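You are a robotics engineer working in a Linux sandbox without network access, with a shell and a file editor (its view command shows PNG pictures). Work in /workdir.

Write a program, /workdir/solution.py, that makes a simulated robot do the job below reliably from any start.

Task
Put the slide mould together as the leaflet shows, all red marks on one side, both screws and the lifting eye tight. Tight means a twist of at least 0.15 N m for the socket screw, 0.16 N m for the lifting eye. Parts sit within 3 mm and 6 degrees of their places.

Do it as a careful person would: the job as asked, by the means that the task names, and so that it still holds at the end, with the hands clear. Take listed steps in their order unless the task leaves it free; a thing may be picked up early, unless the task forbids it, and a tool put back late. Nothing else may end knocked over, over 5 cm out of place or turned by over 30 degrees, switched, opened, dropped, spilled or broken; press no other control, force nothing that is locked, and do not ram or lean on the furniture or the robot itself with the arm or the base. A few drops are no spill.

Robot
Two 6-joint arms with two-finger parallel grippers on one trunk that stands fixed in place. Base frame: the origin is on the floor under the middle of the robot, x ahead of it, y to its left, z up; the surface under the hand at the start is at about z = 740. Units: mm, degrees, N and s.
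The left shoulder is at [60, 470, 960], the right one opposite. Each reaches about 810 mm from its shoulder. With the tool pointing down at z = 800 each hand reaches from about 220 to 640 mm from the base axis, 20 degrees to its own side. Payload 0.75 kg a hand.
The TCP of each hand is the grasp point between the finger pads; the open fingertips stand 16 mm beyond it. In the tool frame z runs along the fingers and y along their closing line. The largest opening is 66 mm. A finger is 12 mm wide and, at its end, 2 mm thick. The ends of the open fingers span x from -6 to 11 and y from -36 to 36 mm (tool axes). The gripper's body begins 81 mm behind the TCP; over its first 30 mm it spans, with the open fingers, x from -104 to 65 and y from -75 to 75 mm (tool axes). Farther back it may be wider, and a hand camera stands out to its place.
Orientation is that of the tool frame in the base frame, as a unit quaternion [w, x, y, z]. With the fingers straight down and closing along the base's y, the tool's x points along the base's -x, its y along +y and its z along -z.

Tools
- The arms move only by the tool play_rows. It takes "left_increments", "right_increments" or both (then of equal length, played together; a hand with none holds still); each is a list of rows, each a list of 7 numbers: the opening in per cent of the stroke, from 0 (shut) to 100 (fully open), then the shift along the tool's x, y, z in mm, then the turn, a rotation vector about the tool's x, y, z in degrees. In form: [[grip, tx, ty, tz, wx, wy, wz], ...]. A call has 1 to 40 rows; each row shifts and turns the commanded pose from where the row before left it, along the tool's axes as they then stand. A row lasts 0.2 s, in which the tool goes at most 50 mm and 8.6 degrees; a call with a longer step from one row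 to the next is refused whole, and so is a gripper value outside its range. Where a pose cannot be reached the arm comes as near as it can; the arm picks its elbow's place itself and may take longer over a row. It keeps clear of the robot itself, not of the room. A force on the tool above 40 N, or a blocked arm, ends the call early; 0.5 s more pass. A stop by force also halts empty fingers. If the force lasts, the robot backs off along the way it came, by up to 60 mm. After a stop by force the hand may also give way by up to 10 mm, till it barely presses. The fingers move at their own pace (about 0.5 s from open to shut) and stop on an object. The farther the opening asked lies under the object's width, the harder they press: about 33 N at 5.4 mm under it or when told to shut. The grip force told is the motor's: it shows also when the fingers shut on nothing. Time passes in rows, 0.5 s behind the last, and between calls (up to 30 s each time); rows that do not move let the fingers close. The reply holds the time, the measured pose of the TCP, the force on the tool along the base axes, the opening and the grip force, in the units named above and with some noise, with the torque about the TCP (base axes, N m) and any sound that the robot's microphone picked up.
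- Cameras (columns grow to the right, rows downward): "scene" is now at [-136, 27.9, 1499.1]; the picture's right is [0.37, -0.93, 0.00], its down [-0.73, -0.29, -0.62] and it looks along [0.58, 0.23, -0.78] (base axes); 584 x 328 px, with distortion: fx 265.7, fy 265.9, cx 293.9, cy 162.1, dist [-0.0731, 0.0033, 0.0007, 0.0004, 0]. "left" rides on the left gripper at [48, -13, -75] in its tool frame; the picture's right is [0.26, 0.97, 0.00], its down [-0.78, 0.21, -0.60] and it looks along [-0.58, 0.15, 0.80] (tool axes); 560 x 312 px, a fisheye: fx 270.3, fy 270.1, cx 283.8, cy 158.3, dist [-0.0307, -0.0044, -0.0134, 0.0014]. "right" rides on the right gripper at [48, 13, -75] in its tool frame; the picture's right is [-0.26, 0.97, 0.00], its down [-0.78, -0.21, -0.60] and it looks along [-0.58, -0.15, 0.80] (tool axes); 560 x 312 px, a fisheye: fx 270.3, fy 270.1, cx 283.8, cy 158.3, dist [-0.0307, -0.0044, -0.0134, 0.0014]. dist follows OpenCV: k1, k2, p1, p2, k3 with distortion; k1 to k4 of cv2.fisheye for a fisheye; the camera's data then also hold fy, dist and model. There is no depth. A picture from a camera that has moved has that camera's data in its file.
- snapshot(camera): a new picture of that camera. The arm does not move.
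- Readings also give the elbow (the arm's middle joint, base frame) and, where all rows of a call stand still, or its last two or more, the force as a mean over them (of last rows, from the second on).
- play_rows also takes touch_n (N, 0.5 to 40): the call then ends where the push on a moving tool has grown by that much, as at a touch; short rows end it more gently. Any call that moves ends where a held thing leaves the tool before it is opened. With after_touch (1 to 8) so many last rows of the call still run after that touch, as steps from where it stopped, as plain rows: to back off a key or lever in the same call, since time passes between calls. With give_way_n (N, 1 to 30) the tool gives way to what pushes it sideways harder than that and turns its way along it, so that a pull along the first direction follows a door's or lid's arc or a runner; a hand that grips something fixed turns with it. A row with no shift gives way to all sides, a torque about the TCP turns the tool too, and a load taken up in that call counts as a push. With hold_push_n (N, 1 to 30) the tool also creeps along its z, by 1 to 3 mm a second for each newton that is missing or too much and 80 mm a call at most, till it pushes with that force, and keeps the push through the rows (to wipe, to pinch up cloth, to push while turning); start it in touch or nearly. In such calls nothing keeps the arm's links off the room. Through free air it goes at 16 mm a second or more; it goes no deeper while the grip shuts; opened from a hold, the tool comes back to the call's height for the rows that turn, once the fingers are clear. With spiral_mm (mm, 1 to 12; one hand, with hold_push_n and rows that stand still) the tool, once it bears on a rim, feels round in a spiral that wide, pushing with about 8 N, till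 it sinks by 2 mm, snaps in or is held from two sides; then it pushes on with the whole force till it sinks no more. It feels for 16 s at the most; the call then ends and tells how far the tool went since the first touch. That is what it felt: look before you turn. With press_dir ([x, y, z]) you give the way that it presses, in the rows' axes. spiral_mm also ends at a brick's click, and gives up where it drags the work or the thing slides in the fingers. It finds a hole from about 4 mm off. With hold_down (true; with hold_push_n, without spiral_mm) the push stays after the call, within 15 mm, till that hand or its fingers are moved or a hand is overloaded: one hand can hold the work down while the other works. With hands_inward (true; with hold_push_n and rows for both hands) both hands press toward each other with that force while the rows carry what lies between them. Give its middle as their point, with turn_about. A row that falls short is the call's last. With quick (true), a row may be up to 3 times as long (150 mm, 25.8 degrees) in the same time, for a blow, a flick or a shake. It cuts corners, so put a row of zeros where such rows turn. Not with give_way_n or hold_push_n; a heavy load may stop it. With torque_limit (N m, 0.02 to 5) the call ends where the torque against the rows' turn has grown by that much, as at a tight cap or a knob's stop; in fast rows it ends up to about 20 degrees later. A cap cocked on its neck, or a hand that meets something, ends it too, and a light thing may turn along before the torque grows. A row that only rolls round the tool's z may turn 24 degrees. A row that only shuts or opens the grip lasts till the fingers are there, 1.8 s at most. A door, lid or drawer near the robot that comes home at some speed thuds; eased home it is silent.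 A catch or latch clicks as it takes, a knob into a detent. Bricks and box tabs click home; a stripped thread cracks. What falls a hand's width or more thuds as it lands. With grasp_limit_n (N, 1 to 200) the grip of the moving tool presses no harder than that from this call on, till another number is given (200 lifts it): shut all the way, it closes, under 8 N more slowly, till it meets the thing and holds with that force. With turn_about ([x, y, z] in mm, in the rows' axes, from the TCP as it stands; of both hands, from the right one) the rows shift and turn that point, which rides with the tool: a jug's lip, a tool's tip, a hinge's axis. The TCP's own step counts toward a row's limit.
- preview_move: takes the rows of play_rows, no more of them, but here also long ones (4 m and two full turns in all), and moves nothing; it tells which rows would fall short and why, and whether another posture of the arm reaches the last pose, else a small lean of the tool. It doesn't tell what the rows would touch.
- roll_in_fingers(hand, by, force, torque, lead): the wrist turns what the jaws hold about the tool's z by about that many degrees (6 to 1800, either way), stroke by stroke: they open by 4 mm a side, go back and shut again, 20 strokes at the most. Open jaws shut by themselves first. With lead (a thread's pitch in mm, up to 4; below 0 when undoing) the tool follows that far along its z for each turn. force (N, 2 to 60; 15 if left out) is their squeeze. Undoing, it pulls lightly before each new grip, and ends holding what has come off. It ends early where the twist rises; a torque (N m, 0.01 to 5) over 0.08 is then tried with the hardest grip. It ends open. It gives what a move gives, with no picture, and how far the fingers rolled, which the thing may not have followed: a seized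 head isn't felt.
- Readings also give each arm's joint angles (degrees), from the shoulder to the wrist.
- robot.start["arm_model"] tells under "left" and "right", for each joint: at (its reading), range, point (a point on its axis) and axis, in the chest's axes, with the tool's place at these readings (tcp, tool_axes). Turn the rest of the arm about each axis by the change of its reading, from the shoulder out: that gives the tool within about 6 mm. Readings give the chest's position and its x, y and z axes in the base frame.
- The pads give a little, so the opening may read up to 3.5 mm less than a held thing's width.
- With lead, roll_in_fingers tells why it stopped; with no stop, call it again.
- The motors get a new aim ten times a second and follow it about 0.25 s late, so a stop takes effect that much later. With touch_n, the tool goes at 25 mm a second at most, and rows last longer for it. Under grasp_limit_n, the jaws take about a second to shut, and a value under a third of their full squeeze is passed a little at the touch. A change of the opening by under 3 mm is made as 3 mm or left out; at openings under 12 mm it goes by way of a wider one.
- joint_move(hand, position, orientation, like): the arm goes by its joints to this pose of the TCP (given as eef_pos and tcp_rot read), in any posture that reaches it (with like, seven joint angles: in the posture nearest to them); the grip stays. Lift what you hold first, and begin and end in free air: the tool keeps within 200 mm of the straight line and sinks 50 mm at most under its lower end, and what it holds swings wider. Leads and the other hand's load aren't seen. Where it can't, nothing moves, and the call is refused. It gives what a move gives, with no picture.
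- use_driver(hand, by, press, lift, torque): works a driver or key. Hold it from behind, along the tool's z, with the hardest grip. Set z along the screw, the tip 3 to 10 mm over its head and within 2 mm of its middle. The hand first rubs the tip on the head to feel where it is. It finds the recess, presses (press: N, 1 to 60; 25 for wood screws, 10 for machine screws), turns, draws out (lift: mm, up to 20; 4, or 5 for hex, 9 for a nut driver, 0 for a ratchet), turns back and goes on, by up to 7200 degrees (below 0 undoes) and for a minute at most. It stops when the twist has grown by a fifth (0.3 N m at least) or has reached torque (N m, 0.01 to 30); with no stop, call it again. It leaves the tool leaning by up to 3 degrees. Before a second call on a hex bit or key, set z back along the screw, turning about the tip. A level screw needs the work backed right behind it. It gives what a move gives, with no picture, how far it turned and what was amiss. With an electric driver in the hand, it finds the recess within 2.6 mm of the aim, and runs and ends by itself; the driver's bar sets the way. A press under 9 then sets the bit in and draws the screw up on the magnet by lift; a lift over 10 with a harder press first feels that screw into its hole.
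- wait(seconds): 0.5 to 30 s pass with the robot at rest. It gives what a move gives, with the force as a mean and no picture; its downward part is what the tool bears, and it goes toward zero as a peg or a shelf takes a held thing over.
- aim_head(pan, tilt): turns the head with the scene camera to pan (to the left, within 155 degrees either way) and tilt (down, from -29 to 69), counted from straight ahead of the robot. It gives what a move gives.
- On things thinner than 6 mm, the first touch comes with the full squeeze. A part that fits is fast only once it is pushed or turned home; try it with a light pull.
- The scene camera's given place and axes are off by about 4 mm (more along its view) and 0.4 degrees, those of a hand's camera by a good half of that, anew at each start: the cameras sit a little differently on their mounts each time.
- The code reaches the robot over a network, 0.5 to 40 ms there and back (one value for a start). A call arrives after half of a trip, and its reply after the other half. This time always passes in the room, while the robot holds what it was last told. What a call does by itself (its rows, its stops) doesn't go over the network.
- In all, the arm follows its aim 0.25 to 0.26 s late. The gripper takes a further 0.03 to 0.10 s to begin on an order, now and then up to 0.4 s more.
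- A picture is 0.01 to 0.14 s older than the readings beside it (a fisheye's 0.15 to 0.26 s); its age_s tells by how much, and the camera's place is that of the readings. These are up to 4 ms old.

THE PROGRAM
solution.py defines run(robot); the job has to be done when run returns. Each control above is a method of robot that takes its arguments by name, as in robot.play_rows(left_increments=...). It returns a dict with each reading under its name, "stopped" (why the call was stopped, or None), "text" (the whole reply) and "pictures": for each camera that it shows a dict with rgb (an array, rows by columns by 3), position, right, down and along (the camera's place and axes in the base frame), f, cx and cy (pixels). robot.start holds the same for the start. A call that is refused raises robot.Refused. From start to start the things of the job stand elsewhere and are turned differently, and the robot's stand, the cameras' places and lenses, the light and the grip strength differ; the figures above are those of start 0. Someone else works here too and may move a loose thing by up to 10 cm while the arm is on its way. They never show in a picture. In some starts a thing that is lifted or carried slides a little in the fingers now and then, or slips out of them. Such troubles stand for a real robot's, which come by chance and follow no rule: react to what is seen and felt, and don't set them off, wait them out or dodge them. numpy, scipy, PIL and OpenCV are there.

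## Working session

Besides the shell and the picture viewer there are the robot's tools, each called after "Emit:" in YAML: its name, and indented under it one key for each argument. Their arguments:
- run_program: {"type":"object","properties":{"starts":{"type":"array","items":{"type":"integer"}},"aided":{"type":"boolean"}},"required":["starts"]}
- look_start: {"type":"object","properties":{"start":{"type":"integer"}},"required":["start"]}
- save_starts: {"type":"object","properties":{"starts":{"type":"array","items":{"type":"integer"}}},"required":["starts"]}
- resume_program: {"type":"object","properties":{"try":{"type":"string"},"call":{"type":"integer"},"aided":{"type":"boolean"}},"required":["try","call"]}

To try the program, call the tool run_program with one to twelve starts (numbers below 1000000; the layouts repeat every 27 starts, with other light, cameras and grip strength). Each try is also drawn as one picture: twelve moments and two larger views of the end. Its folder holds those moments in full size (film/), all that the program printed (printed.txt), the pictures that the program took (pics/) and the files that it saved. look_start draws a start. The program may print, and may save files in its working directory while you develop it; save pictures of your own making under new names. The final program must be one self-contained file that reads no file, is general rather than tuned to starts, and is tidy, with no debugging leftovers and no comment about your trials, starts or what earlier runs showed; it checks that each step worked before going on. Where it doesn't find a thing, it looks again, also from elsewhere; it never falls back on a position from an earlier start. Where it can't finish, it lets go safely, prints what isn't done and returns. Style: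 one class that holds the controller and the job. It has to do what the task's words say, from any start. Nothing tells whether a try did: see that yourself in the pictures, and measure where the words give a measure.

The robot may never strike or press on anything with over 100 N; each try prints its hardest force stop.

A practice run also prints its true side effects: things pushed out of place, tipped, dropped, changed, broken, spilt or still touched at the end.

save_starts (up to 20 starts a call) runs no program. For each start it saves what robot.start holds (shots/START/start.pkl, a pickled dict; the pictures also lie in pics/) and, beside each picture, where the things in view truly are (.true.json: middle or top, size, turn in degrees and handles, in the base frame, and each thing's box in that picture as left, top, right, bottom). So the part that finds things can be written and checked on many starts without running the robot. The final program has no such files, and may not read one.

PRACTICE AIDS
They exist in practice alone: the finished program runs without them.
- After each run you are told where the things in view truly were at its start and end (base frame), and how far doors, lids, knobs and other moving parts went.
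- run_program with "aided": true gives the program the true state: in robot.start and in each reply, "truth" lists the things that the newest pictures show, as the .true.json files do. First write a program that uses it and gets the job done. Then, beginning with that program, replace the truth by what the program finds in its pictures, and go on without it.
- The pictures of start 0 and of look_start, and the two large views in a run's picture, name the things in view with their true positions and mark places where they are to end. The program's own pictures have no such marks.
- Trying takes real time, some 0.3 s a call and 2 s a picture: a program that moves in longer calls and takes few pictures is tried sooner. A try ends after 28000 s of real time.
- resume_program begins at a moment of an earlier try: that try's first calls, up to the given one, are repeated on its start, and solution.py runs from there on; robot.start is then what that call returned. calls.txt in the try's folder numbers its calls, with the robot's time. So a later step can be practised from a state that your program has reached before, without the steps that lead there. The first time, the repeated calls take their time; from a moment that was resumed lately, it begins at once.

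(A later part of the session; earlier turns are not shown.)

```bash
cd /workdir; cat src/e_plan.py
```

```text
# ---------------------------------------------------------------- parts and how to hold them

PAD = 3.5
TIPS = np.array([(-1.4, 0, 16), (8.7, 0, 16)])
HOVER = 72.0
HOP_COST = 10.0


def finger_points(opening):
    """Points on the outside of both fingers, in the tool frame."""
    blade = [(x, opening / 2 + y, 16 - up) for up in (0, 3, 7, 13, 22, 36, 58)
             for x in np.linspace(-1.4 - 0.35 * up, 8.7 + 0.19 * up, 3 + up // 12) for y in (0, 1 + 0.42 * up)]
    knuckle = [(x, opening / 2 + 25, z) for x, z in ((28, -50), (0, -60), (-33, -70))]
    return np.vstack([np.array(blade + knuckle) * (1, side, 1) for side in (1, -1)])


def body_points():
    """Points on the gripper's body, camera and wrist, in the tool frame."""
    face = grid(np.linspace(-104, 65, 9), np.linspace(-75, 75, 8), -81).reshape(-1, 3)
    rim = face[(np.abs(face[:, 1]) == 75) | (face[:, 0] == -104) | (face[:, 0] == 65)][::2]
    camera = [(x, y, z) for x, z in ((45, -70), (70, -105), (75, -130)) for y in (-35, 0, 35)]
    return np.vstack([face, rim - 30 * Z, camera] + [lifted(circle(0, 0, 50, 8), z) for z in (-160, -220)])


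def new_grasp(point, azimuth, lean, width, floor=None, play=14, cost=0.0, depth=4.0, pad=PAD):
    """A pose of the tool in a part's frame: the pads meet at point, or with their tips at the height floor.

    The tool leans about its closing line. play is how much wider than the part the jaws open."""
    axes = turn(Z * azimuth) @ turn(-Y * lean) @ DOWN
    pose = frame(np.array(point, float) - axes @ (pad, 0, 16 - depth), axes)
    if floor is not None:
        pose = raised(pose, floor - carry(pose, TIPS)[:, 2].min())
    opening = min(STROKE, width + play)
    return Record(pose=pose, width=width, opening=opening, cost=cost, floor=floor, droop=np.eye(4),
                  short=max(0, -(floor or 0)), middle=np.array([pad, 0, 16 - depth]),
                  fingers=np.vstack([finger_points(opening), finger_points(width)[::3]]),
                  snug=finger_points(width + 4))


def upright_grasps(point, width, floor, scale, most, azimuths=(0,), cost=0.0, leans=None, **options):
    """Grasps from above with leans up to most; the risk of a lean grows with its square over scale."""
    return [new_grasp((*point, 0), azimuth, lean, width, floor, cost=cost + (lean / scale) ** 2, **options)
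            for azimuth in azimuths for lean in leans or range(-most, most + 1, 6)]


def lying_grasps(height, width, azimuths=(0,), leans=(-130, -110, -90, -70, -50, 50, 70, 90, 110, 130), cost=30.0,
                 **options):
    """Grasps across a part that lies on its side."""
    return [new_grasp((0, 0, height), azimuth, lean, width, cost=cost, **options)
            for azimuth in azimuths for lean in leans]


def wall_grasps(side):
    """Grasps on a long wall of the cavity plate, set askew as the plate's weight will wedge it between the fingers."""
    wall = frame((3.5, 43.7 * side, 13))
    askew = shifted(wall, 1.5 * side * Y) @ frame(axes=turn(Z * 6 * side) @ turn(-X * 7 * side)) @ inverse(wall)
    grasps = upright_grasps(wall[:2, 3], 34.5, 1, 5, 18, (0, 180), play=14)
    for grasp in grasps:
        pose = askew @ grasp.pose
        grasp.pose = raised(pose, 0.6 - carry(pose, grasp.fingers)[:, 2].min())
        grasp.droop = wall @ frame(axes=turn(X * 2 * side)) @ inverse(wall)
        grasp.cost += 2 * (pose[0, 0] < 0)
    return grasps


def on_side(height, angle, middle):
    """The pose on the table of a part that lies on its side."""
    return frame((0, 0, height), turn(X * angle)) @ frame((0, 0, -middle))


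def make_kinds():
    """Each kind of part: its colour, mass, grasps and the ways in which it can rest on the table."""
    kinds = {}

    def add(name, colour, grasps=(), rests=(np.eye(4),), round_=False, mass=0.0):
        shape = SHAPES[name]
        points = np.vstack([solid.points for solid in shape.solids])
        kinds[name] = Record(name=name, shape=shape, colour=colour, grasps=grasps, rests=rests, round=round_,
                             mass=mass, marks=[marks_of(shape, colour, rest) for rest in rests],
                             points=points, middle=(points.min(0) + points.max(0)) / 2, large=np.ptp(points[:, 0]) > 100,
                             crown=Z * points[:, 2].max(), sure=0.5, plain=0.3)

    both, upright = (0, 180), np.eye(4)
    add('base', 'grey')
    add('rack', 'any')
    add('insert', 'light', upright_grasps((-5, 0), 52, 2, 9, 30, both)
        + upright_grasps((-65.4, 0), 19.2, 1.5, 14, 30, (90, 270), 12, play=10), mass=0.15)
    add('core', 'yellow', upright_grasps((0, 0), 42, 3, 8, 24, both, play=17), mass=0.68)
    add('top plate', 'light', upright_grasps((3, 0), 56, 13.5, 8, 24, both), mass=1.08)
    add('cavity plate', 'light', wall_grasps(1) + wall_grasps(-1), mass=1.39)
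    add('pin', 'any', upright_grasps((0, 0), 12, 40, 9, 42) + lying_grasps(36, 12, depth=2),
        (upright, on_side(6, 90, 30)), True)
    add('screw', 'dark', upright_grasps((0, 0), 13, 45.5, 8, 30) + lying_grasps(49, 13, depth=2),
        (upright, on_side(5.4, 86.8, 25)), True)
    add('washer', 'grey', upright_grasps((0, 0), 16, -2.5, 8, 30) + upright_grasps((0, 0), 16, 0, 4, 24, cost=2),
        round_=True)
    for name, colour, width in (('size plug', 'yellow', 18), ('date plug', 'red', 14)):
        add(name, colour, upright_grasps((0, 0), width, 5.5, 7, 24, cost=1) + upright_grasps((0, 0), width, 2, 9, 30)
            + lying_grasps(7, width, depth=2), (upright, on_side(width / 2, 90, 5)), True)
    add('bush', 'dark', upright_grasps((0, 0), 24, 14, 10, 60) + lying_grasps(19, 24),
        (upright, on_side(12, 90, 15), on_side(12.75, 180, 12.75)), True)
    fallen = on_side(8, 101, 26)
    add('eye', 'grey', upright_grasps((0, 0), 7.6, 37, 12, 30, both, play=22)
        + lying_grasps(33, 36, (270,), range(51, 152, 10), 0, depth=5)
        + lying_grasps(33, 36, (90,), range(-151, -50, 10), 0, depth=5), (fallen,))
    for angle in range(-15, 200, 15):
        tube = carry(fallen, (13.2 * np.cos(np.radians(angle)), 0, 33 + 13.2 * np.sin(np.radians(angle))))
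        for grasp in upright_grasps(tube[:2], 9.4, max(0.5, tube[2] - 5), 14, 0, (90 - angle, 270 - angle), 3,
                                    (-24, -12, 0, 12, 24, 34, 41, 45, 49), play=11):
            grasp.pose = inverse(fallen) @ grasp.pose
            kinds['eye'].grasps.append(grasp)

    for name, height in (('base', 25), ('cavity plate', 26), ('top plate', 12)):
        kinds[name].marks[0].append(('red', 0.3, lifted(np.linspace((-76, -54), (-44, -54), 8), height)))
    kinds['base'].marks[0].append(('light', -0.3, kinds['base'].marks[0][0][2][:20]))
    kinds['cavity plate'].marks[0].append(('grey', -0.4, lifted(np.linspace((-50, 0), (50, 0), 10), 20)))
    kinds['cavity plate'].crown = np.array([0, 44, 26])
    kinds['core'].crown[0] = DOME[0]
    kinds['core'].plain = 0.15
    kinds['eye'].sure = 0.4
    ring, hole, rim = (carry(fallen, np.insert(circle(0, 33, radius, 16), 1, 0, 1)) for radius in (14, 5, 24))
    stem = carry(fallen, [(0, 0, 2), (0, 0, 5), (0, 0, 8), (-7, 0, 13), (7, 0, 13)])
    beside = np.vstack([rim[:11], rim[14:], carry(fallen, [(-11, 0, 2), (11, 0, 2), (0, 0, -6)])])
    kinds['eye'].marks = [[('grey', 0.65, ring), ('grey', 0.35, stem), ('grey', -0.2, hole), ('grey', -0.4, beside),
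                           ('grey', -0.6, lifted(circle(0, 0, 37), 4))]]
    kinds['washer'].marks[0][0] = ('grey', 1.0, lifted(circle(0, 0, 6.1), 1.6))
    kinds['washer'].marks[0].append(('grey', -0.3, lifted(circle(0, 0, 1.5, 5), 0)))
    kinds['rack'].marks = [[('dark', 0.2, np.array([(25, 0, 22), (75, 0, 22)]))]]
    return kinds


def new_seat(x, y, z, entry, short=0.0, spins=False, tight=False, thread=0.0):
    """A part's place on the base. It first meets the rim entry above that place, and is let go short above it.

    spins: it may face any way. tight: the jaws have little room. thread: how far it is screwed in from there."""
    return Record(place=frame((x, y, z)), entry=entry, short=short, spins=spins, tight=tight, thread=thread)


KINDS = make_kinds()
BODY_POINTS = body_points()
RACKED = ([('pin', (x, 50, 4)) for x in (-75, -25, 25, 75)] + [('screw', (x, 0, 4)) for x in (-75, -25)]
          + [('washer', (x, -52, 30)) for x in (-75, -25)] + [('size plug', (25, -50, 22)), ('date plug', (75, -50, 22))])
STEPS = ([('insert', new_seat(0, 0, 25, 8)), ('size plug', new_seat(-49, 0, 25, 9, 4, True)),
          ('date plug', new_seat(18, 0, 25, 9, 4, True))]
         + [('pin', new_seat(x, y, 5, 20, 0, True)) for x, y in PIN_HOLES]
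         + [('cavity plate', new_seat(0, 0, 25, 43, 6)), ('core', new_seat(0, 0, 42, 6.5, tight=True)),
            ('top plate', new_seat(0, 0, 51, 17)), ('eye', new_seat(*EYE_HOLE, 62, 1, 0, True, thread=10)),
            ('bush', new_seat(*BUSH_HOLE, 52, 11, 0, True))]
         + [('washer', new_seat(x, y, 63, 0, 0, True)) for x, y in SCREW_HOLES]
         + [('screw', new_seat(x, y, 24, 40.6, 0, True, thread=4.4)) for x, y in SCREW_HOLES])
EYE_STAND = new_seat(*BUSH_HOLE, 52, 11, 0, True)

# ---------------------------------------------------------------- room

CELL = 2.0
MAP_X, MAP_Y = np.arange(0, 900, CELL), np.arange(-700, 850, CELL)
TRUNK_FRONT, TRUNK_TOP = 152.0, 862.0
SWEEP = [np.array([x, y, TABLE]) for y in (-250, -50, 150, 350, 520) for x in (310, 530)]


def disc(diameter):
    cells = 2 * int(round(diameter / CELL / 2)) + 1
    return cv2.getStructuringElement(cv2.MORPH_ELLIPSE, (cells, cells))


def cells_of(points):
    return (np.clip(np.round((points[..., 0] - MAP_X[0]) / CELL), 0, len(MAP_X) - 1).astype(int),
            np.clip(np.round((points[..., 1] - MAP_Y[0]) / CELL), 0, len(MAP_Y) - 1).astype(int))


def table_map(view, known):
    """What the scene picture shows besides the table and known bodies: wide areas, and all of it."""
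    strange = sample(view, view.colours['any'] * uncovered(view, known), grid(MAP_X, MAP_Y, TABLE + 4)) > 0.5
    strange = strange.astype(np.uint8)
    wide = cv2.morphologyEx(cv2.morphologyEx(strange, cv2.MORPH_CLOSE, disc(8)), cv2.MORPH_OPEN, disc(56))
    return wide > 0, strange > 0


def back_wall(wide):
    """Heights over the table of the leaflets, which lean back from where the bare table ends."""
    behind = wide & (np.cumsum(~wide & (MAP_X > TRUNK_FRONT)[:, None], 0) * CELL > 200)
    behind = cv2.morphologyEx(np.maximum.accumulate(behind, 0).astype(np.uint8), cv2.MORPH_OPEN, np.ones((1, 61)))
    return np.minimum(270, np.cumsum(behind, 0) * CELL * 1.5 + 10 * behind)


def new_room(bodies, wall, clutter):
    """Height maps of all that stands about, grown a little (near), more (wide) and much (far).

    free tells how far each place is from anything, known or not."""
    tops = (TABLE + wall).astype(np.float32)
    tops[MAP_X < TRUNK_FRONT] = TRUNK_TOP
    for body in bodies:
        for solid in body.shape.solids:
            points = carry(body.pose, solid.points)
            layer = np.zeros_like(tops)
            cv2.fillConvexPoly(layer, cv2.convexHull(np.c_[cells_of(points)[::-1]].astype(np.int32)), points[:, 2].max())
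            np.maximum(tops, layer, out=tops)
    taken = (tops > TABLE + 0.5) | (cv2.dilate(clutter.astype(np.uint8), np.ones((31, 31))) > 0)
    return Record(near=cv2.dilate(tops, disc(4)), wide=cv2.dilate(tops, disc(12)), far=cv2.dilate(tops, np.ones((21, 21))),
                  free=cv2.distanceTransform((~taken).astype(np.uint8), cv2.DIST_L2, 3) * CELL)


def spread_over(poses, points):
    """Points of a frame at each of many poses."""
    return points @ np.swapaxes(poses[..., :3, :3], -1, -2) + poses[..., None, :3, 3]


def headroom(tops, poses, points):
    """For each pose, how high the lowest of the points is over a height map."""
    there = spread_over(poses, points)
    return (there[..., 2] - tops[cells_of(there)]).min(-1)


def posture_costs(arm, tools):
    """How awkward each pose of the tool is for an arm; infinite where it is out of reach."""
    joints, spare = solve(arm, tools)
    cost = (4 * ramp(spare, 30, 6) + 3 * ramp(joints[..., 4], 35, 15) + 3 * ramp(np.abs(joints[..., 3]), 70, 160)
            + np.abs(joints[..., 5]) / 180 + 3 * ramp(np.abs(joints[..., 5]), 145, 165))
    good = (spare > 5) & (joints[..., 4] > 15) & (joints[..., 4] < 119) & (np.abs(joints[..., [3, 5]]) < 165).all(-1)
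    return np.where(good, cost, np.inf)


def tool_costs(arm, room, tools, fingers, rise, tight=False):
    """The risk of having the tool at each of many poses, from which it must be able to rise."""
    costs = np.where(tools[:, 2, 2] < -0.4, posture_costs(arm, tools), np.inf)
    reached = np.flatnonzero(np.isfinite(costs))
    tools = tools[reached]
    sunk = -headroom(room.near, tools, fingers) - (6 if tight else 0)
    gap = headroom(room.wide, tools, BODY_POINTS)
    bad = (spread_over(tools, fingers)[..., 2].min(-1) < TABLE - 0.6) | (sunk > 4.5) | (gap < -3)
    bad |= solve(arm, frame(rise * Z) @ tools)[1] < 3
    extra = (4 * np.clip(sunk - 0.6, 0, None) + 2 * (headroom(room.wide, tools, fingers) < -0.6)
             + 3 * np.clip(5 - gap, 0, None) + 2 * (headroom(room.far, tools, BODY_POINTS) < 10))
    costs[reached] += np.where(bad, np.inf, extra)
    return costs


def grasp_costs(arm, room, poses, grasp, seat, putting):
    """The risk of taking or putting a part with a grasp at each of many poses, on the table or in a seat."""
    if putting and seat and seat.thread and (grasp.floor is None or grasp.floor < 30):
        return np.full(len(poses), np.inf)
    tools = poses @ (inverse(grasp.droop) @ grasp.pose if putting else grasp.pose)
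    tools[:, 2, 3] += max(seat.short if seat else 0, grasp.short) if putting else 0
    tight = bool(seat and seat.tight)
    return tool_costs(arm, room, tools, grasp.snug if tight else grasp.fingers, max(45, seat.entry + 25 if seat else 0), tight)


def spins_of(pose, step=15):
    return np.array([pose @ flat(0, 0, 0, angle) for angle in range(0, 360, step)])


def new_station(poses, seat=None, cost=0.0):
    """A place for a part, with all the poses that are as good as each other there."""
    return Record(poses=np.array(poses), seat=seat, cost=cost)


def table_stations(kind, arms, room, rests):
    """Free places on the table, within the reach of all these arms, where a part can be put down on its way."""
    places = grid(np.arange(240, 560, 20), np.arange(-400, 640, 20), TABLE).reshape(-1, 3)
    farthest = np.max([np.linalg.norm(places[:, :2] - arm.root[:2, 3], axis=1) for arm in arms], 0)
    free = room.free[cells_of(places)]
    rank = np.maximum(farthest, 450) - 1.5 * np.minimum(free, 100 if kind.large else 50)
    chosen = []
    for index in np.argsort(rank):
        if free[index] > 14 and all(np.linalg.norm(places[index] - other) > 35 for other in chosen):
            chosen.append(places[index])
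    stations = []
    for rest in rests:
        spinning = kind.round and abs(rest[2, 2]) > 0.9
        for place in chosen[:14]:
            for yaw in [0] if spinning else range(0, 360, 20):
                pose = flat(*place, yaw) @ rest
                gap = room.free[cells_of(carry(pose, kind.points))].min()
                if gap > 6:
                    poses = spins_of(pose, 15 if spinning else 90) if kind.round else [pose]
                    stations.append(new_station(poses, cost=4 * ramp(gap, 35, 6)))
    return stations


def best_route(kind, arms, room, stations, barred):
    """The first hop on the least risky way of a part from the first station to the last, or None.

    barred holds (arm's name, grasp's number) for what may not be used at the first station."""
    options = [(arm, number, grasp) for arm in arms for number, grasp in enumerate(kind.grasps)]
    costs = np.full((len(stations), len(options)), np.inf)
    choice = np.zeros(costs.shape, int)
    groups = {}
    for index, station in enumerate(stations):
        groups.setdefault((index > 0, id(station.seat), len(station.poses)), []).append(index)
    for members in groups.values():
        poses = np.concatenate([stations[index].poses for index in members])
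        for column, (arm, _, grasp) in enumerate(options):
            table = grasp_costs(arm, room, poses, grasp, stations[members[0]].seat, members[0] > 0)
            table = table.reshape(len(members), -1)
            costs[members, column], choice[members, column] = table.min(1), table.argmin(1)
    costs[0, [(arm.name, number) in barred for arm, number, _ in options]] = np.inf
    fee = np.array([HOP_COST + grasp.cost for _, _, grasp in options])
    leaving = costs.copy()
    leaving[1:, [grasp.short > 0 for _, _, grasp in options]] = np.inf
    remaining = np.full(len(stations), np.inf)
    for _ in range(5):
        remaining[0], remaining[-1] = np.inf, 0
        arrivals = costs + (remaining + [station.cost for station in stations])[:, None]
        totals = leaving + fee + arrivals.min(0)
        remaining = totals.min(1)
    column = totals[0].argmin()
    if not np.isfinite(totals[0, column]):
        return None
    arm, number, grasp = options[column]
    end = arrivals[:, column].argmin()
    return Record(arm=arm, number=number, grasp=grasp, cost=totals[0, column], seat=stations[end].seat,
                  start=stations[0].poses[choice[0, column]], end=stations[end].poses[choice[end, column]])




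# ---------------------------------------------------------------- ways through the air


def bulk(arm):
    """Points, in the tool frame, on the hand and on what it holds."""
    held = [carry(arm.hold, arm.part.kind.points[::1 + len(arm.part.kind.points) // 200])] if arm.part else []
    return np.vstack([finger_points(arm.opening_read if arm.part else arm.opening)[::2], BODY_POINTS] + held)


def raised_all(poses, height):
    return frame(height * Z) @ poses


def way_to(arm, room, start, end):
    """Joint angles for a way from one pose of the tool to another: up, across and down again."""
    points = bulk(arm)
    far = np.linalg.norm((start - end)[:2, 3]) > 130
    heavy = bool(arm.load and arm.load.mass > 0.5)
    wanted = 35 if arm.part and arm.part.kind.large else 14
    best = None
    for level in (80, 110, 140, 180, 230) if far else (0, 40, 80, 110, 140, 180):
        ends = [within_reach(arm, raised(pose, max(0, TABLE + level - carry(pose, points)[:, 2].min())), 8)
                if carry(pose, points)[:, 2].min() < TABLE + level - 3 else pose for pose in (start, end)]
        joints, spare = solve(arm, np.array(ends))
        if spare.min() < 0:
            continue
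        change = joints[1] - joints[0]
        count = int(np.abs(change * (1, 1, 1, 0.7, 0.7, 0.6)).max() / (2.2 if heavy else 3.6)) + 2
        share = (0.5 - 0.5 * np.cos(np.linspace(0, np.pi, count + 1)))[1:, None]
        for lead in (0, 1, -1):
            across = joints[0] + change * (share + lead * share * (1 - share) * (1, -1, -1, 0, -1, 0))
            gaps = headroom(room.wide, np.array(ends + [pose_at(arm, angles) for angles in across]), points)
            gap = min(gaps[2:].min() - min(wanted, gaps[:2].min() - 4), 0) - 0.01 * max(0, wanted - gaps[:2].min()) * far
            if best is None or gap > best[0]:
                best = gap, ends, across
        if best[0] == 0:
            break
    if best is None:
        raise RuntimeError(f'the {arm.name} arm cannot reach there')
    _, ends, across = best
    up = [joint_path(arm, straight(arm, start, ends[0], 18))] if ends[0] is not start else []
    down = [joint_path(arm, straight(arm, ends[1], end, 18))] if ends[1] is not end else []
    return np.vstack(up + [across] + down)


def longest_run(costs, most):
    """First and last index of the cheapest stretch of finite costs, at most so long; longer is much better."""
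    best = (np.inf, 0, 0)
    for first in range(len(costs)):
        for last in range(first + 3, min(len(costs), first + most + 1)):
            stretch = costs[first:last + 1]
            best = min(best, (stretch.max() / 2 + stretch.mean() + 90 / (last - first), first, last))
    return best


def strokes_at(arm, room, foot, eye):
    """Poses of the tool, ten degrees apart and clockwise, for a stroke on a screw or the eye that starts at foot.

    They are at the height for its last turns; fall is how much higher they are for its first.
    On a screw the closing line stays level. The eye's round bar lets the tool roll about a leaning axis."""
    radial = heading(foot - arm.root[:3, 3])
    opening, best = (48 if eye else 19), None
    for lean in range(0, 37, 6) if eye else range(-36, 37, 6):
        if eye:
            leaning = turn(Z * radial) @ turn(-Y * lean) @ DOWN
            turns = [leaning @ turn(Z * roll) for roll in range(-180, 181, 10)]
            poses = np.array([frame(foot + 37 * Z - axes @ (2.5, 0, 6), axes) for axes in turns])
        else:
            hold = new_grasp((0, 0, 0), 0, lean, 13, 43.3).pose
            poses = np.array([flat(*foot, radial - angle) @ hold for angle in range(-180, 181, 10)])
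        cost, first, last = longest_run(tool_costs(arm, room, poses, finger_points(opening), 20), 19 if eye else 15)
        if eye and last - first < 19:
            continue
        if np.isfinite(cost) and (best is None or cost + (lean / 9) ** 2 < best.cost):
            best = Record(arm=arm, cost=cost + (lean / 9) ** 2, poses=poses[first:last + 1], opening=opening, lean=lean,
                          width=7.6 if eye else 13, fall=10 if eye else 2.5)
    return best


def first_stroke(arm, room, start, foot):
    """Joint angles that turn a firmly held part clockwise about its own upright axis, as far as there is room."""
    poses = np.array([flat(*foot, -angle) @ frame(-foot) @ start for angle in range(0, 181, 10)])
    joints, spare = solve(arm, poses)
    good = (spare > 4) & (headroom(room.near, poses, BODY_POINTS) > 2) & (np.abs(joints[:, 5] - joints[0, 5]) < 200)
    return joints[:max(1, np.argmin(np.r_[good, False]))]


def way_back(arm, start, poses):
    """Joint angles that take the open fingers back along a stroke, to its first pose."""
    joints = joint_path(arm, poses)
    here = joint_path(arm, [start])[0]
    nearest = np.abs(joints[:, 5] - here[5]).argmin()
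    count = int(np.abs(joints[nearest] - here).max() / 8) + 1
    middle = carry(poses[nearest], (PAD, 0, 12))
    lead_in = [pose_at(arm, here + (joints[nearest] - here) * (index + 1) / count) for index in range(count)]
    lead_in = [shifted(pose, middle - carry(pose, (PAD, 0, 12))) for pose in lead_in[:-1]]
    return np.vstack(([joint_path(arm, lead_in)] if lead_in else []) + [joints[nearest::-1]])


def sweep_of(arm, start, end):
    """By how many degrees the tool has turned clockwise, seen from above, between two sets of joint angles."""
    headings = [heading(pose_at(arm, start + (end - start) * share)[:3, 1]) for share in np.linspace(0, 1, 6)]
    return -sum((b - a + 180) % 360 - 180 for a, b in zip(headings, headings[1:]))
```

```bash
cd /workdir; cat src/d_arm.py; cat dev/g_debug.py
```

```text
# ---------------------------------------------------------------- arms

DOWN = np.diag([-1.0, 1.0, -1.0])
UPPER_ARM, FOREARM, HAND = np.array([59.5, 0, 300]), 300.0, 199.75
LOWEST = np.array([-175, -104, 2, -174, 6, -174.0])
HIGHEST = np.array([175, 75, 178, 174, 125, 174.0])
STEEPEST = 69.6
STROKE = 66.0
LAG = np.array([[0, 0, -0.15, 0], [0.15, 0.15, -0.4, -0.09], [0.1, 0.05, -0.3, -0.05],
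                [0, 0, -0.3, 0], [0, 0, -0.32, 0], [0, 0, -0.3, 0]])


def new_arm(name, side):
    """told is the arm as its readings have it. root and zeros say where it truly stands and points.

    lag weighs the terms of lag_terms for each joint, and lag_doubt is the covariance of those weights."""
    root = frame((60, 470 * side, 960))
    return Record(name=name, sign=-side, told=Record(root=root, sign=-side, zeros=np.zeros(6)), root=root,
                  zeros=np.zeros(6), park=frame((250, 600 * side, 1050), DOWN), aim=None, opening=STROKE, mounts=[], mount=None,
                  lag=LAG.copy(), lag_doubt=np.tile(np.diag([0.3, 0.05, 0.15, 0.03]) ** 2, (6, 1, 1)),
                  part=None, grasp=None, hold=None, load=None, parked=False, view=None, opening_read=STROKE)


def joint_axes(arm):
    return Z * arm.sign, Y, Y, Z * arm.sign, Y, Z * arm.sign


def links(arm, joints):
    """Frames at the shoulder's two joints, the elbow, the wrist's three joints and the TCP."""
    frames = [arm.root]
    for angle, axis, link in zip(joints, joint_axes(arm), (0 * Z, 0 * Z, UPPER_ARM, FOREARM * Z, 0 * Z, 0 * Z)):
        frames.append(frames[-1] @ frame(link, turn(axis * angle)))
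    return frames[1:] + [frames[-1] @ frame(HAND * Z)]


def pose_at(arm, joints):
    return links(arm, joints)[-1]


def reach_at(arm, height):
    """How far out from the shoulder the wrist can get, at a height over it."""
    elbow = turn(Y * (STEEPEST + arm.zeros[1])) @ UPPER_ARM
    bent = elbow[0] + np.sqrt(np.clip(FOREARM ** 2 - (height - elbow[2]) ** 2, 0, None))
    stretched = np.sqrt(np.clip((np.linalg.norm(UPPER_ARM) + FOREARM) ** 2 - height ** 2, 0, None))
    return np.where(height < 2 * elbow[2], bent, stretched)


def solve(arm, poses):
    """Joint angles for poses of the TCP, and how many mm of reach each leaves to spare (below 0: out of reach)."""
    local = inverse(arm.root) @ poses
    wrist = local[..., :3, 3] - HAND * local[..., :3, 2]
    upper, span = np.linalg.norm(UPPER_ARM), np.linalg.norm(wrist, axis=-1)
    bend = np.arccos(np.clip((span ** 2 - upper ** 2 - FOREARM ** 2) / (2 * upper * FOREARM), -1, 1))
    kink = np.arctan2(UPPER_ARM[0], UPPER_ARM[2])
    pitch = np.arccos(wrist[..., 2] / span) - np.arctan2(FOREARM * np.sin(bend), upper + FOREARM * np.cos(bend)) + bend
    swing = np.arctan2(wrist[..., 1], wrist[..., 0])
    side = np.stack([-np.sin(swing), np.cos(swing), 0 * swing], -1)
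    ahead = np.stack([np.cos(swing) * np.sin(pitch), np.sin(swing) * np.sin(pitch), np.cos(pitch)], -1)
    rest = np.stack([np.cross(side, ahead), side, ahead], -2) @ local[..., :3, :3]
    joints = np.degrees(np.stack([arm.sign * swing, pitch - bend - kink, bend + kink,
                                  arm.sign * np.arctan2(rest[..., 1, 2], rest[..., 0, 2]),
                                  np.arccos(np.clip(rest[..., 2, 2], -1, 1)),
                                  arm.sign * np.arctan2(rest[..., 2, 1], -rest[..., 2, 0])], -1))
    allowed = ((joints - arm.zeros > LOWEST) & (joints - arm.zeros < HIGHEST)).all(-1) & (span > 170)
    return joints, np.where(allowed, reach_at(arm, wrist[..., 2]) - np.hypot(wrist[..., 0], wrist[..., 1]), -1)


def within_reach(arm, pose, spare=12):
    """The pose, drawn toward the shoulder as far as that is needed to reach it."""
    wrist = carry(pose, -HAND * Z) - arm.root[:3, 3]
    return shifted(pose, -unit(wrist * (1, 1, 0)) * max(0, np.hypot(*wrist[:2]) - reach_at(arm, wrist[2]) + spare))


def lag_terms(arm, joints, way):
    """What each joint's lag behind its command grows with: gravity's torque on it, and the way it is going."""
    frames = links(arm, joints)
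    masses = [(2, (frames[1] + frames[2])[:3, 3] / 2, 0.8), (3, (frames[2] + frames[3])[:3, 3] / 2, 0.7),
              (6, carry(frames[5], 70 * Z), 1.1)]
    if arm.load:
        masses.append((6, carry(frames[6], arm.load.place), arm.load.mass))
    torque = np.array([sum(-0.00981 * mass * np.cross(link[:3, :3] @ axis, place - link[:3, 3])[2]
                           for last, place, mass in masses if index < last)
                       for index, (link, axis) in enumerate(zip(frames, joint_axes(arm)))])
    return np.c_[np.ones(6), torque, way, way * np.abs(torque)]


def learn_lag(arm, joints, run, lag):
    """Updates the weights of the joints that have just gone some way (run), from the lag that they show."""
    terms = lag_terms(arm, joints, np.sign(run))
    errors = lag - (terms * arm.lag).sum(1)
    arm.lag_doubt[:, 0, 0] += 0.08 ** 2
    for joint in np.flatnonzero(np.abs(run) > 0.8):
        doubt = arm.lag_doubt[joint]
        gain = doubt @ terms[joint] / (terms[joint] @ doubt @ terms[joint] + 0.2 ** 2)
        arm.lag[joint] += gain * np.clip(errors[joint], -1.5, 1.5)
        doubt -= np.outer(gain, terms[joint] @ doubt)


def joint_path(arm, poses):
    joints, spare = solve(arm, np.array([within_reach(arm, pose, 2) for pose in poses]))
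    if (spare < 0).any():
        raise RuntimeError(f'the {arm.name} arm cannot reach there')
    return joints


def straight(arm, start, end, step):
    """Poses along a straight line, about step (mm) apart."""
    gap = step_between(start, end)
    count = int(max(np.linalg.norm(gap[:3]) / step, np.linalg.norm(gap[3:]) / 8)) + 1
    return [between(start, end, (index + 1) / count) for index in range(count)]


def aimed(arm, tool, opening):
    """The hand's latest picture as if taken from a pose of the tool, with the fingers and their load in the way."""
    view = Record(**vars(arm.view))
    view.pose = tool @ arm.mount
    view.screens = [new_body(finger_shape(opening), inverse(arm.mount))]
    if arm.part:
        view.screens.append(new_body(arm.part.shape, inverse(arm.mount) @ arm.hold))
    return view


def viewpoints(arm, point, distance, tilts, rolls, lowest=0):
    """Poses of the tool from which the hand's camera looks at a point."""
    target = carry(arm.mount, distance * unit(Z - 0.2 * Y))
    tools = []
    for roll in rolls:
        for tilt in tilts:
            axes = turn(Z * heading(point - arm.root[:3, 3])) @ turn(-Y * tilt) @ DOWN @ turn(Z * roll)
            tool = frame(point - axes @ target, axes)
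            tools.append(raised(tool, max(0, lowest - tool[2, 3])))
    return tools


def new_sighting(arm, joints, view, thing, found):
    """A thing's pose as a hand's camera saw it, with the weights that its misfit gets in the thing's own frame."""
    lever = np.cross(np.eye(3), found.pose[:3, :3] @ thing.kind.middle)
    gain = np.block([[found.pose[:3, :3], np.radians(lever.T @ found.pose[:3, :3])], [np.zeros((3, 3)), found.pose[:3, :3]]])
    doubt = np.linalg.inv(gain.T @ found.firmness @ gain + 1e-3 * np.eye(6)) + np.diag([0.4] * 3 + [0.1] * 3) ** 2
    return Record(arm=arm, joints=joints, name=thing.name, pose=inverse(view.pose) @ found.pose,
                  weight=np.linalg.cholesky(np.linalg.inv(doubt)).T)


def calibrate(arms, sightings, guesses):
    """Finds each arm's joint zeros and root from sightings of things that lie flat on the table.

    guesses says roughly where those things lie. Gives where they do lie, and each sighting's misfit."""
    names = sorted({sighting.name for sighting in sightings})
    spread = np.r_[np.tile([3] * 6 + [8, 8, 2, 0.4, 0.4], len(arms)), np.tile([10, 10, 2], len(names))]

    def apply(values):
        for arm, own in zip(arms, values[:11 * len(arms)].reshape(-1, 11)):
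            arm.zeros, arm.root = own[:6], moved(arm.told.root, np.r_[own[6:], 0])
        return {name: moved(guesses[name], [x, y, 0, 0, 0, yaw])
                for name, (x, y, yaw) in zip(names, values[11 * len(arms):].reshape(-1, 3))}

    def misfits(values):
        places = apply(values)
        seen = [pose_at(s.arm, s.joints + s.arm.zeros) @ s.arm.mount @ s.pose for s in sightings]
        return np.concatenate([s.weight @ step_between(pose, places[s.name]) for s, pose in zip(sightings, seen)]
                              + [values / spread])

    values = least_squares(misfits, np.zeros(len(spread)), x_scale=spread, max_nfev=5).x
    result = least_squares(misfits, values, x_scale=spread, loss='soft_l1', max_nfev=10)
    return apply(result.x), np.sqrt((result.fun[:-len(spread)].reshape(-1, 6) ** 2).mean(1))


import pickle,os,time,traceback
np.set_printoptions(precision=2,suppress=True,linewidth=200)
NAMES={'mould base':'base','tread insert':'insert','last core':'core','parts rack':'rack','guide pin':'pin','socket screw':'screw','sprue bush':'bush','lifting eye':'eye'}
DBG=Record(out=None,calls=[],truth={},T={},n=0,lags=[],views=[],summary=[],trouble=0)
def wrap(a): return (a+180)%360-180
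def _log(s,*a):
    if DBG.out is None: DBG.out=open('out.txt','w');os.makedirs('dbg',exist_ok=True)
    print('%d'%len(DBG.calls),*[('%.2f'%x if isinstance(x,(float,np.floating)) else np.array(x) if isinstance(x,list) and x and isinstance(x[0],float) else x) for x in a],file=DBG.out,flush=True)
    if a[0]=='TROUBLE':
        DBG.summary.append('%d:%s'%(len(DBG.calls),str(a[1])[:60]));DBG.trouble+=1
        pickle.dump(dict(things=[(t.name,t.pose,t.on and t.on.name,t.place) for t in s.things],wall=s.wall,clutter=s.clutter,offside=s.offside,arms=[(a.root,a.zeros) for a in s.arms]),open('dbg/state%d.pkl'%len(DBG.calls),'wb')) if 'no way' in str(a[1]) or 'no room' in str(a[1]) else 0
        if DBG.trouble>MAXTROUBLE: raise KeyboardInterrupt
def _record(s,tool,o,r):
    DBG.calls.append((tool,o,{k:v for k,v in r.items() if k not in('pictures','text')}))
    if r.get('truth'):
        DBG.T={}
        for t in r['truth']: DBG.T.setdefault(NAMES.get(t['name'],t['name']),[]).append(t)
        DBG.truth.update(DBG.T)
    ex=[l for l in r['text'].split('\n') if not l.startswith(('left_','right_','time_s','chest','head pan','taken','stops so far')) and 'allow a turn' not in l]
    if ex: s.log('  !',' | '.join(ex).replace('; the commanded pose is now the measured one',''))
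def _truth(name,p):
    L=DBG.T.get(name,[])
    if not L: return 'T?'
    t=min(L,key=lambda t:np.linalg.norm(np.array(t['centre'])-p));return t
def _cmp(thing,pose):
    c=middle_of(thing,pose) if thing.name!='eye' else carry(pose,(0,0,26));t=_truth(thing.name,c)
    if t=='T?': return t
    return 'dT %s yaw %d tilt %d foot %d(%d)'%((c-t['centre'])[:2].round(1),0 if thing.kind.round else wrap(yaw_of(pose)-t['yaw']),t['tilt'],t['foot_top_z'][0]-740,pose[2,3]-740)
def _draw(v,bodies,name,others=(),tinted=False):
    s=2;im=cv2.resize((255*(np.asarray(v.data['rgb'])/255.)**.8).astype(np.uint8),None,fx=s,fy=s,interpolation=cv2.INTER_CUBIC)
    for b in bodies:
        e=visible(v,b,list(bodies)+list(others))
        if not len(e): continue
        _,px,n=trace(v,b.pose,e);o,st=match(v.tint_slopes if tinted else v.slopes,px,n,e[:,6],.8)
        for p,oo,ss in zip(px,o,st): cv2.circle(im,tuple(np.round(((p+.5)*s-.5)*16).astype(int)),14,(0,255,0) if abs(oo)<1 and ss>.15 else (255,0,255),-1,cv2.LINE_AA,4)
    im=im[::-1,::-1] if v.fisheye else im
    cv2.imwrite('dbg/%04d_%s.jpg'%(len(DBG.calls),name.replace(' ','')),im[...,::-1],[cv2.IMWRITE_JPEG_QUALITY,88])
def _note_fit(s,what,v,thing,f):
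    s.log(' ',what,thing.name,f.score,f.seen if len(f.seen)<3 else sum(f.seen),step_between(thing.pose,f.pose) if thing.pose is not None else '',_cmp(thing,f.pose))
    _draw(v,[new_body(thing.shape,f.pose)]+[new_body(r.shape,f.pose@r.place) for r in s.riders(thing)],what+'_'+thing.name,s.near(f.pose[:3,3],thing),thing.name=='eye' and f.pose[2,3]<770)
def _note_guesses(s,v,thing,G):
    s.log('  guesses',thing.name,'hand' if v.fisheye else 'scene',' '.join('(%d,%d %d e%d c%d)'%(*middle_of(thing,g.pose)[:2],yaw_of(g.pose),g.score*100,g.colour*100) for g in G[:5]),_cmp(thing,G[0].pose) if G else '')
    if G: _draw(v,[new_body(thing.shape,g.pose) for g in G[:1]],'guess_'+thing.name,(),thing.name=='eye')
def _note_hold(s,v,arm,b):
    P=s.tool(arm)@b.pose;pv=frame(arm.grasp.middle);s.log('  hold',arm.part.name,b.score,b.seen,step_between(pv,b.pose@inverse(arm.hold)@pv),'tilt %.1f'%angle_between(P[:3,2],Z),_cmp(arm.part,P))
    _draw(v,[new_body(arm.part.shape,b.pose)],'hold_'+arm.part.name)
def _note_view(s,arm,v):
    DBG.views.append(dict(call=len(DBG.calls),arm=arm.name,data={k:x for k,x in v.data.items() if k!='rgb'},tool=s.tool(arm),mount=arm.mount.copy(),opening=arm.opening_read,part=arm.part and arm.part.name,hold=arm.hold,joints=s.joints(arm),
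        things=[(t.name,t.pose,t.on and t.on.name,t.place) for t in s.things],T=DBG.T))
def _note_lag(s,arm,q,run,free):
    if free: DBG.lags.append((arm.name,q,run,s.joints(arm)-arm.aim,s.joints(arm)-q,arm.load and (arm.load.place,arm.load.mass)))
def _note_route(s,part,r):
    G=r.start@r.grasp.pose;H=r.end@r.grasp.pose
    s.log('ROUTE t=%d'%s.now['time_s'],part.name,r.arm.name,'grasp',r.number,'cost %.1f'%r.cost,'lean %d->%d'%(angle_between(G[:3,2],-Z),angle_between(H[:3,2],-Z)),r.start[:3,3].round(),'->',r.end[:3,3].round(),'seat' if r.seat else 'table')
def _note_calibration(s):
    for a in s.arms: s.log('zeros',a.name,a.zeros,step_between(a.told.root,a.root))
def _note_world(s):
    for t in s.things[:8]:
        DBG.T=DBG.truth;s.log('world',t.name,None if t.pose is None else (t.pose[:2,3].round(),_cmp(t,t.pose)))
def _rel(s,part):
    c=middle_of(part) if part.name!='eye' else carry(part.pose,(0,0,26));t=_truth(part.name,c);B=DBG.truth.get('base')
    if t=='T?' or not B: return None
    B=flat(*B[0]['centre'][:2],TABLE,B[0]['yaw']);return carry(inverse(B),t['centre'])[:2]-carry(inverse(s.base.pose),c)[:2],t['foot_top_z'][0]-part.pose[2,3],t['tilt']
def _note_done(s,part,h):
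    r=_rel(s,part);s.log('DONE' if part.done else 'NOTHOME',part.name,h,_cmp(part,part.pose),r and r[0])
    if part.done and r and (np.linalg.norm(r[0])>3.5 or r[2]>3 or abs(r[1])>2.5): DBG.summary.append('%d:BAD %s %s'%(len(DBG.calls),part.name,r))
    if not part.done: DBG.summary.append('%d:NOTHOME %s'%(len(DBG.calls),part.name))
    if part.name==STOPAFTER and all(t.done for t in s.things if t.name==part.name): raise KeyboardInterrupt
def _note_stroke(s,arm,part,turned,angle,width,stop,poses):
    s.log('  stroke %d +%d of %d'%(turned,angle,10*len(poses)-10),'w',width,'stop' if stop else '','err',(s.tool(arm)-poses[-1])[:3,3] if not stop else '','tq',s.reading(arm,'torque'),'F',s.reading(arm,'ft_force'),'w',s.reading(arm,'opening'))
    if STROKELOOK: s.call('snapshot',camera=arm.name);t=_truth(part.name,s.tool(arm)[:3,3]);s.log('     ',t if t=='T?' else (t['centre'],t['yaw'],t['tilt'],t['foot_top_z']))
for _k,_v in list(globals().items()):
    if _k in('_log','_record') or _k.startswith('_note_'): setattr(MouldJob,_k[1:],_v)
MAXTROUBLE,STOPAFTER,STROKELOOK=5,None,True
def run(robot):
    s=MouldJob(robot);t=time.process_time()
    try: s.run()
    except KeyboardInterrupt: pass
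    except Exception: s.log(traceback.format_exc());print('CRASH',traceback.format_exc()[-300:])
    finally:
        print('t=%d cpu=%d done=%d'%(s.now['time_s'],time.process_time()-t,sum(t.done for t in s.things)),'; '.join(DBG.summary)[:700])
        pickle.dump(dict(calls=DBG.calls,views=DBG.views,lags=DBG.lags),open('log.pkl','wb'))
```

```bash
cd /workdir; for s in 0 1 2 4 5 7 9 11 12 14 16 18; do echo "== $s: $(grep -c DONE runs/031_start$s/out.txt) done"; grep -E "TROUBLE|blocked" runs/031_start$s/out.txt | cut -c1-230; done
```

```text
== 0: 8 done
383 TROUBLE the cavity plate is not in its place
428   ! stopped (left hand): the arm was blocked
430   ! stopped in row 11 (left hand): the arm was blocked (hand on something outside)
431 TROUBLE the left arm did not get there: stopped in row 11 (left hand): the arm was blocked (hand on something outside); the commanded pose is now the measured one
434   ! stopped in row 4 (left hand): the arm was blocked
435 TROUBLE the left arm did not get there: stopped in row 4 (left hand): the arm was blocked; the commanded pose is now the measured one
437   ! stopped in row 4 (left hand): the arm was blocked
438 TROUBLE the left arm did not get there: stopped in row 4 (left hand): the arm was blocked; the commanded pose is now the measured one
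441   ! stopped in row 6 (left hand): the arm was blocked
442 TROUBLE the left arm did not get there: stopped in row 6 (left hand): the arm was blocked; the commanded pose is now the measured one
== 1: 7 done
77 TROUBLE the left arm did not get there: out of reach
89 TROUBLE the left arm did not get there: out of reach
426   ! stopped in row 7 (left hand): the arm was blocked
427 TROUBLE the left arm did not get there: stopped in row 7 (left hand): the arm was blocked; the commanded pose is now the measured one
427 TROUBLE there is no room to put the cavity plate down
427 TROUBLE there is no room to put the cavity plate down
== 2: 7 done
216 TROUBLE the date plug does not go in
429   ! stopped in row 4 (left hand): the arm was blocked
430 TROUBLE the left arm did not get there: stopped in row 4 (left hand): the arm was blocked; the commanded pose is now the measured one
430 TROUBLE there is no room to put the cavity plate down
430 TROUBLE there is no room to put the cavity plate down
430 TROUBLE there is no room to put the cavity plate down
== 4: 8 done
387 TROUBLE the cavity plate slipped out of the fingers
438   ! stopped in row 4 (left hand): the arm was blocked
439 TROUBLE the left arm did not get there: stopped in row 4 (left hand): the arm was blocked; the commanded pose is now the measured one
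442   ! stopped in row 5 (left hand): the arm was blocked
443 TROUBLE the left arm did not get there: stopped in row 5 (left hand): the arm was blocked; the commanded pose is now the measured one
446   ! stopped in row 4 (left hand): the arm was blocked
447 TROUBLE the left arm did not get there: stopped in row 4 (left hand): the arm was blocked; the commanded pose is now the measured one
451 TROUBLE the left arm did not get there: stopped in row 3 (left hand): the force on the tool passed its limit at 40 N (the readings are from after the stop); the commanded pose is now the measured one
== 5: 8 done
409   ! stopped in row 6 (left hand): the arm was blocked
410 TROUBLE the left arm did not get there: stopped in row 6 (left hand): the arm was blocked; the commanded pose is now the measured one
413   ! stopped in row 4 (left hand): the arm was blocked
414 TROUBLE the left arm did not get there: stopped in row 4 (left hand): the arm was blocked; the commanded pose is now the measured one
417   ! stopped in row 4 (left hand): the arm was blocked
418 TROUBLE the left arm did not get there: stopped in row 4 (left hand): the arm was blocked; the commanded pose is now the measured one
420   ! stopped in row 4 (left hand): the arm was blocked
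421 TROUBLE the left arm did not get there: stopped in row 4 (left hand): the arm was blocked; the commanded pose is now the measured one
424   ! stopped in row 4 (left hand): the arm was blocked
425 TROUBLE the left arm did not get there: stopped in row 4 (left hand): the arm was blocked; the commanded pose is now the measured one
== 7: 7 done
405   ! stopped in row 4 (left hand): the arm was blocked
406 TROUBLE the left arm did not get there: stopped in row 4 (left hand): the arm was blocked; the commanded pose is now the measured one
406 TROUBLE there is no room to put the cavity plate down
406 TROUBLE there is no room to put the cavity plate down
406 TROUBLE there is no room to put the cavity plate down
406 TROUBLE there is no room to put the cavity plate down
== 9: 2 done
178 TROUBLE the date plug is not where it was
231 TROUBLE the date plug is nowhere to be seen
285 TROUBLE the date plug is nowhere to be seen
342 TROUBLE the date plug is nowhere to be seen
399 TROUBLE the date plug is nowhere to be seen
== 11: 4 done
294 TROUBLE the pin is not in its place
== 12: 10 done
430   ! stopped in row 6 (left hand): the arm was blocked
431 TROUBLE the left arm did not get there: stopped in row 6 (left hand): the arm was blocked; the commanded pose is now the measured one
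434   ! stopped in row 5 (left hand): the arm was blocked
435 TROUBLE the left arm did not get there: stopped in row 5 (left hand): the arm was blocked; the commanded pose is now the measured one
438   ! stopped in row 9 (left hand): the arm was blocked
439 TROUBLE the left arm did not get there: stopped in row 9 (left hand): the arm was blocked; the commanded pose is now the measured one
686 TROUBLE the fingers lost the eye while turning it
767 TROUBLE the fingers lost the eye while turning it
== 14: 7 done
212 TROUBLE the date plug does not go in
400 TROUBLE there is no way to take the cavity plate to its place
403 TROUBLE there is no way to take the cavity plate to its place
406 TROUBLE there is no way to take the cavity plate to its place
409 TROUBLE there is no way to take the cavity plate to its place
== 16: 7 done
412   ! stopped in row 6 (left hand): the arm was blocked
413 TROUBLE the left arm did not get there: stopped in row 6 (left hand): the arm was blocked; the commanded pose is now the measured one
413 TROUBLE there is no room to put the cavity plate down
413 TROUBLE there is no room to put the cavity plate down
413 TROUBLE there is no room to put the cavity plate down
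413 TROUBLE there is no room to put the cavity plate down
== 18: 0 done
80 TROUBLE the left arm did not get there: out of reach
94 TROUBLE the right arm did not get there: out of reach
108 TROUBLE the left arm did not get there: out of reach
122 TROUBLE the right arm did not get there: out of reach
136 TROUBLE the left arm did not get there: out of reach
```

```bash
cd /workdir; cat dev/calls.py; cat dev/views.py | head -40; cat dev/lib.py
```

```text
import sys,pickle,numpy as np
np.set_printoptions(precision=2,suppress=True,linewidth=220)
run,lo,hi=sys.argv[1],int(sys.argv[2]),int(sys.argv[3])
C=pickle.load(open(f'/workdir/runs/{run}/log.pkl','rb'))['calls']
names=sys.argv[4:]
arm='left'
for i in range(lo-1,min(hi,len(C))):
    tool,o,r=C[i]
    for a in('left','right'):
        if f'{a}_increments' in o or o.get('hand')==a or o.get('camera')==a: arm=a
    rows=o.get(f'{arm}_increments')
    ex={k:v for k,v in o.items() if 'increments' not in k and k not in('position','like','orientation','press_dir','hand')}
    s=f'{i+1} {tool[:5]} {arm[0]} '+(f'n{len(rows)} g{rows[-1][0]:.0f} ' if rows else '')+(str(ex) if ex else '')
    if 'time_s' in r: s+=f" t{r['time_s']:.1f} p{np.array(r[arm+'_eef_pos'])} F{np.array(r[arm+'_ft_force'])} o{r[arm+'_opening']} gf{r[arm+'_gripper_force']}"
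    if r.get('stopped'): s+=' STOP'
    for t in r.get('truth') or []:
        if any(n in t['name'] for n in names): s+=f"\n      {t['name']} {t['centre']} y{t['yaw']} t{t['tilt']} {t['foot_top_z']}"
    print(s)
# offline replay of a logged hand view: job,v=replay(run,call)
exec(open('/workdir/dev/lib.py').read())
exec(compile(open('src/f_job.py').read(),'f_job.py','exec'))
_L={}
class _R: start={}
for _n in re.findall(r'self\.(note_\w+|log|record)\(',open('src/f_job.py').read()) if (re:=__import__('re')) else []: setattr(MouldJob,_n,lambda *a:None)
def logged(run):
    if run not in _L: _L[run]=pickle.load(open(f'runs/{run}/log.pkl','rb'))
    return _L[run]
def picture(run,call):
    F=sorted((f for f in glob.glob(f'runs/{run}/pics/*.png') if '/000_' not in f),key=lambda f:int(f.split('/')[-1].split('_')[0]))
    return F[sum(c[0]=='snapshot' for c in logged(run)['calls'][:call])-1]
def replay(run,call):
    V=next(v for v in logged(run)['views'] if v['call']==call)
    f=picture(run,call)
    v=new_view(dict(V['data'],rgb=cv2.imread(f)[...,::-1]))
    s=MouldJob(_R());s.calibrated=True;s.wall=np.zeros((len(MAP_X),len(MAP_Y)));s.offside=s.clutter=s.wall>1
    for t,(n,pose,on,place) in zip(s.things,V['things']): t.pose,t.on,t.place=pose,on and s.thing(on),place
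    arm=s.arms[V['arm']=='right'];arm.view,arm.mount,arm.hold=v,V['mount'],V['hold']
    arm.part=V['part'] and next(t for t in s.things if t.name==V['part'] and t.pose is None)
    s.V=V;s.arm=arm
    return s,aimed(arm,V['tool'],V['opening'])
import glob,pickle,sys,time
for f in sorted(glob.glob('src/[a-e]_*.py'))+['dev/dbg.py']: exec(compile(open(f).read(),f,'exec'))
RUNS=sorted(glob.glob('runs/02[56]_*')+['runs/024_start19','runs/024_start48','runs/023_start13'],key=lambda r:int(r.split('start')[1])%27)
NAMES={'mould base':'base','tread insert':'insert','last core':'core','parts rack':'rack','guide pin':'pin','socket screw':'screw','sprue bush':'bush','lifting eye':'eye'}
TRUTH={n:{NAMES.get(k,k):v for k,v in T.items()} for n,T in (lambda t:t.items() if hasattr(t,'items') else enumerate(t))(pickle.load(open('dev/truth.pkl','rb'))) }
def tpose(t): return flat(*t['centre'][:2],t['foot_top_z'][0],t['yaw'])
def survey(i):
    st,log=pickle.load(open(RUNS[i]+'/log.pkl','rb'));S=None;H=[];last=st
    for n,k,r in log:
        if 'left_eef_pos' in r: last=r
        if n!='snapshot': continue
        v=new_view(r['pictures'][k['camera']]);v.truth={};v.hand=k['camera'];v.rep=last
        for t in r['truth']: v.truth.setdefault(NAMES.get(t['name'],t['name']),[]).append(t)
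        if k['camera']=='scene': S=S or v
        elif 'cam' in r:
            v.pose,v.mount,op=r['cam'];v.screens=[new_body(finger_shape(op),inverse(v.mount))];v.target=r.get('target');H.append(v)
    return S,H
```

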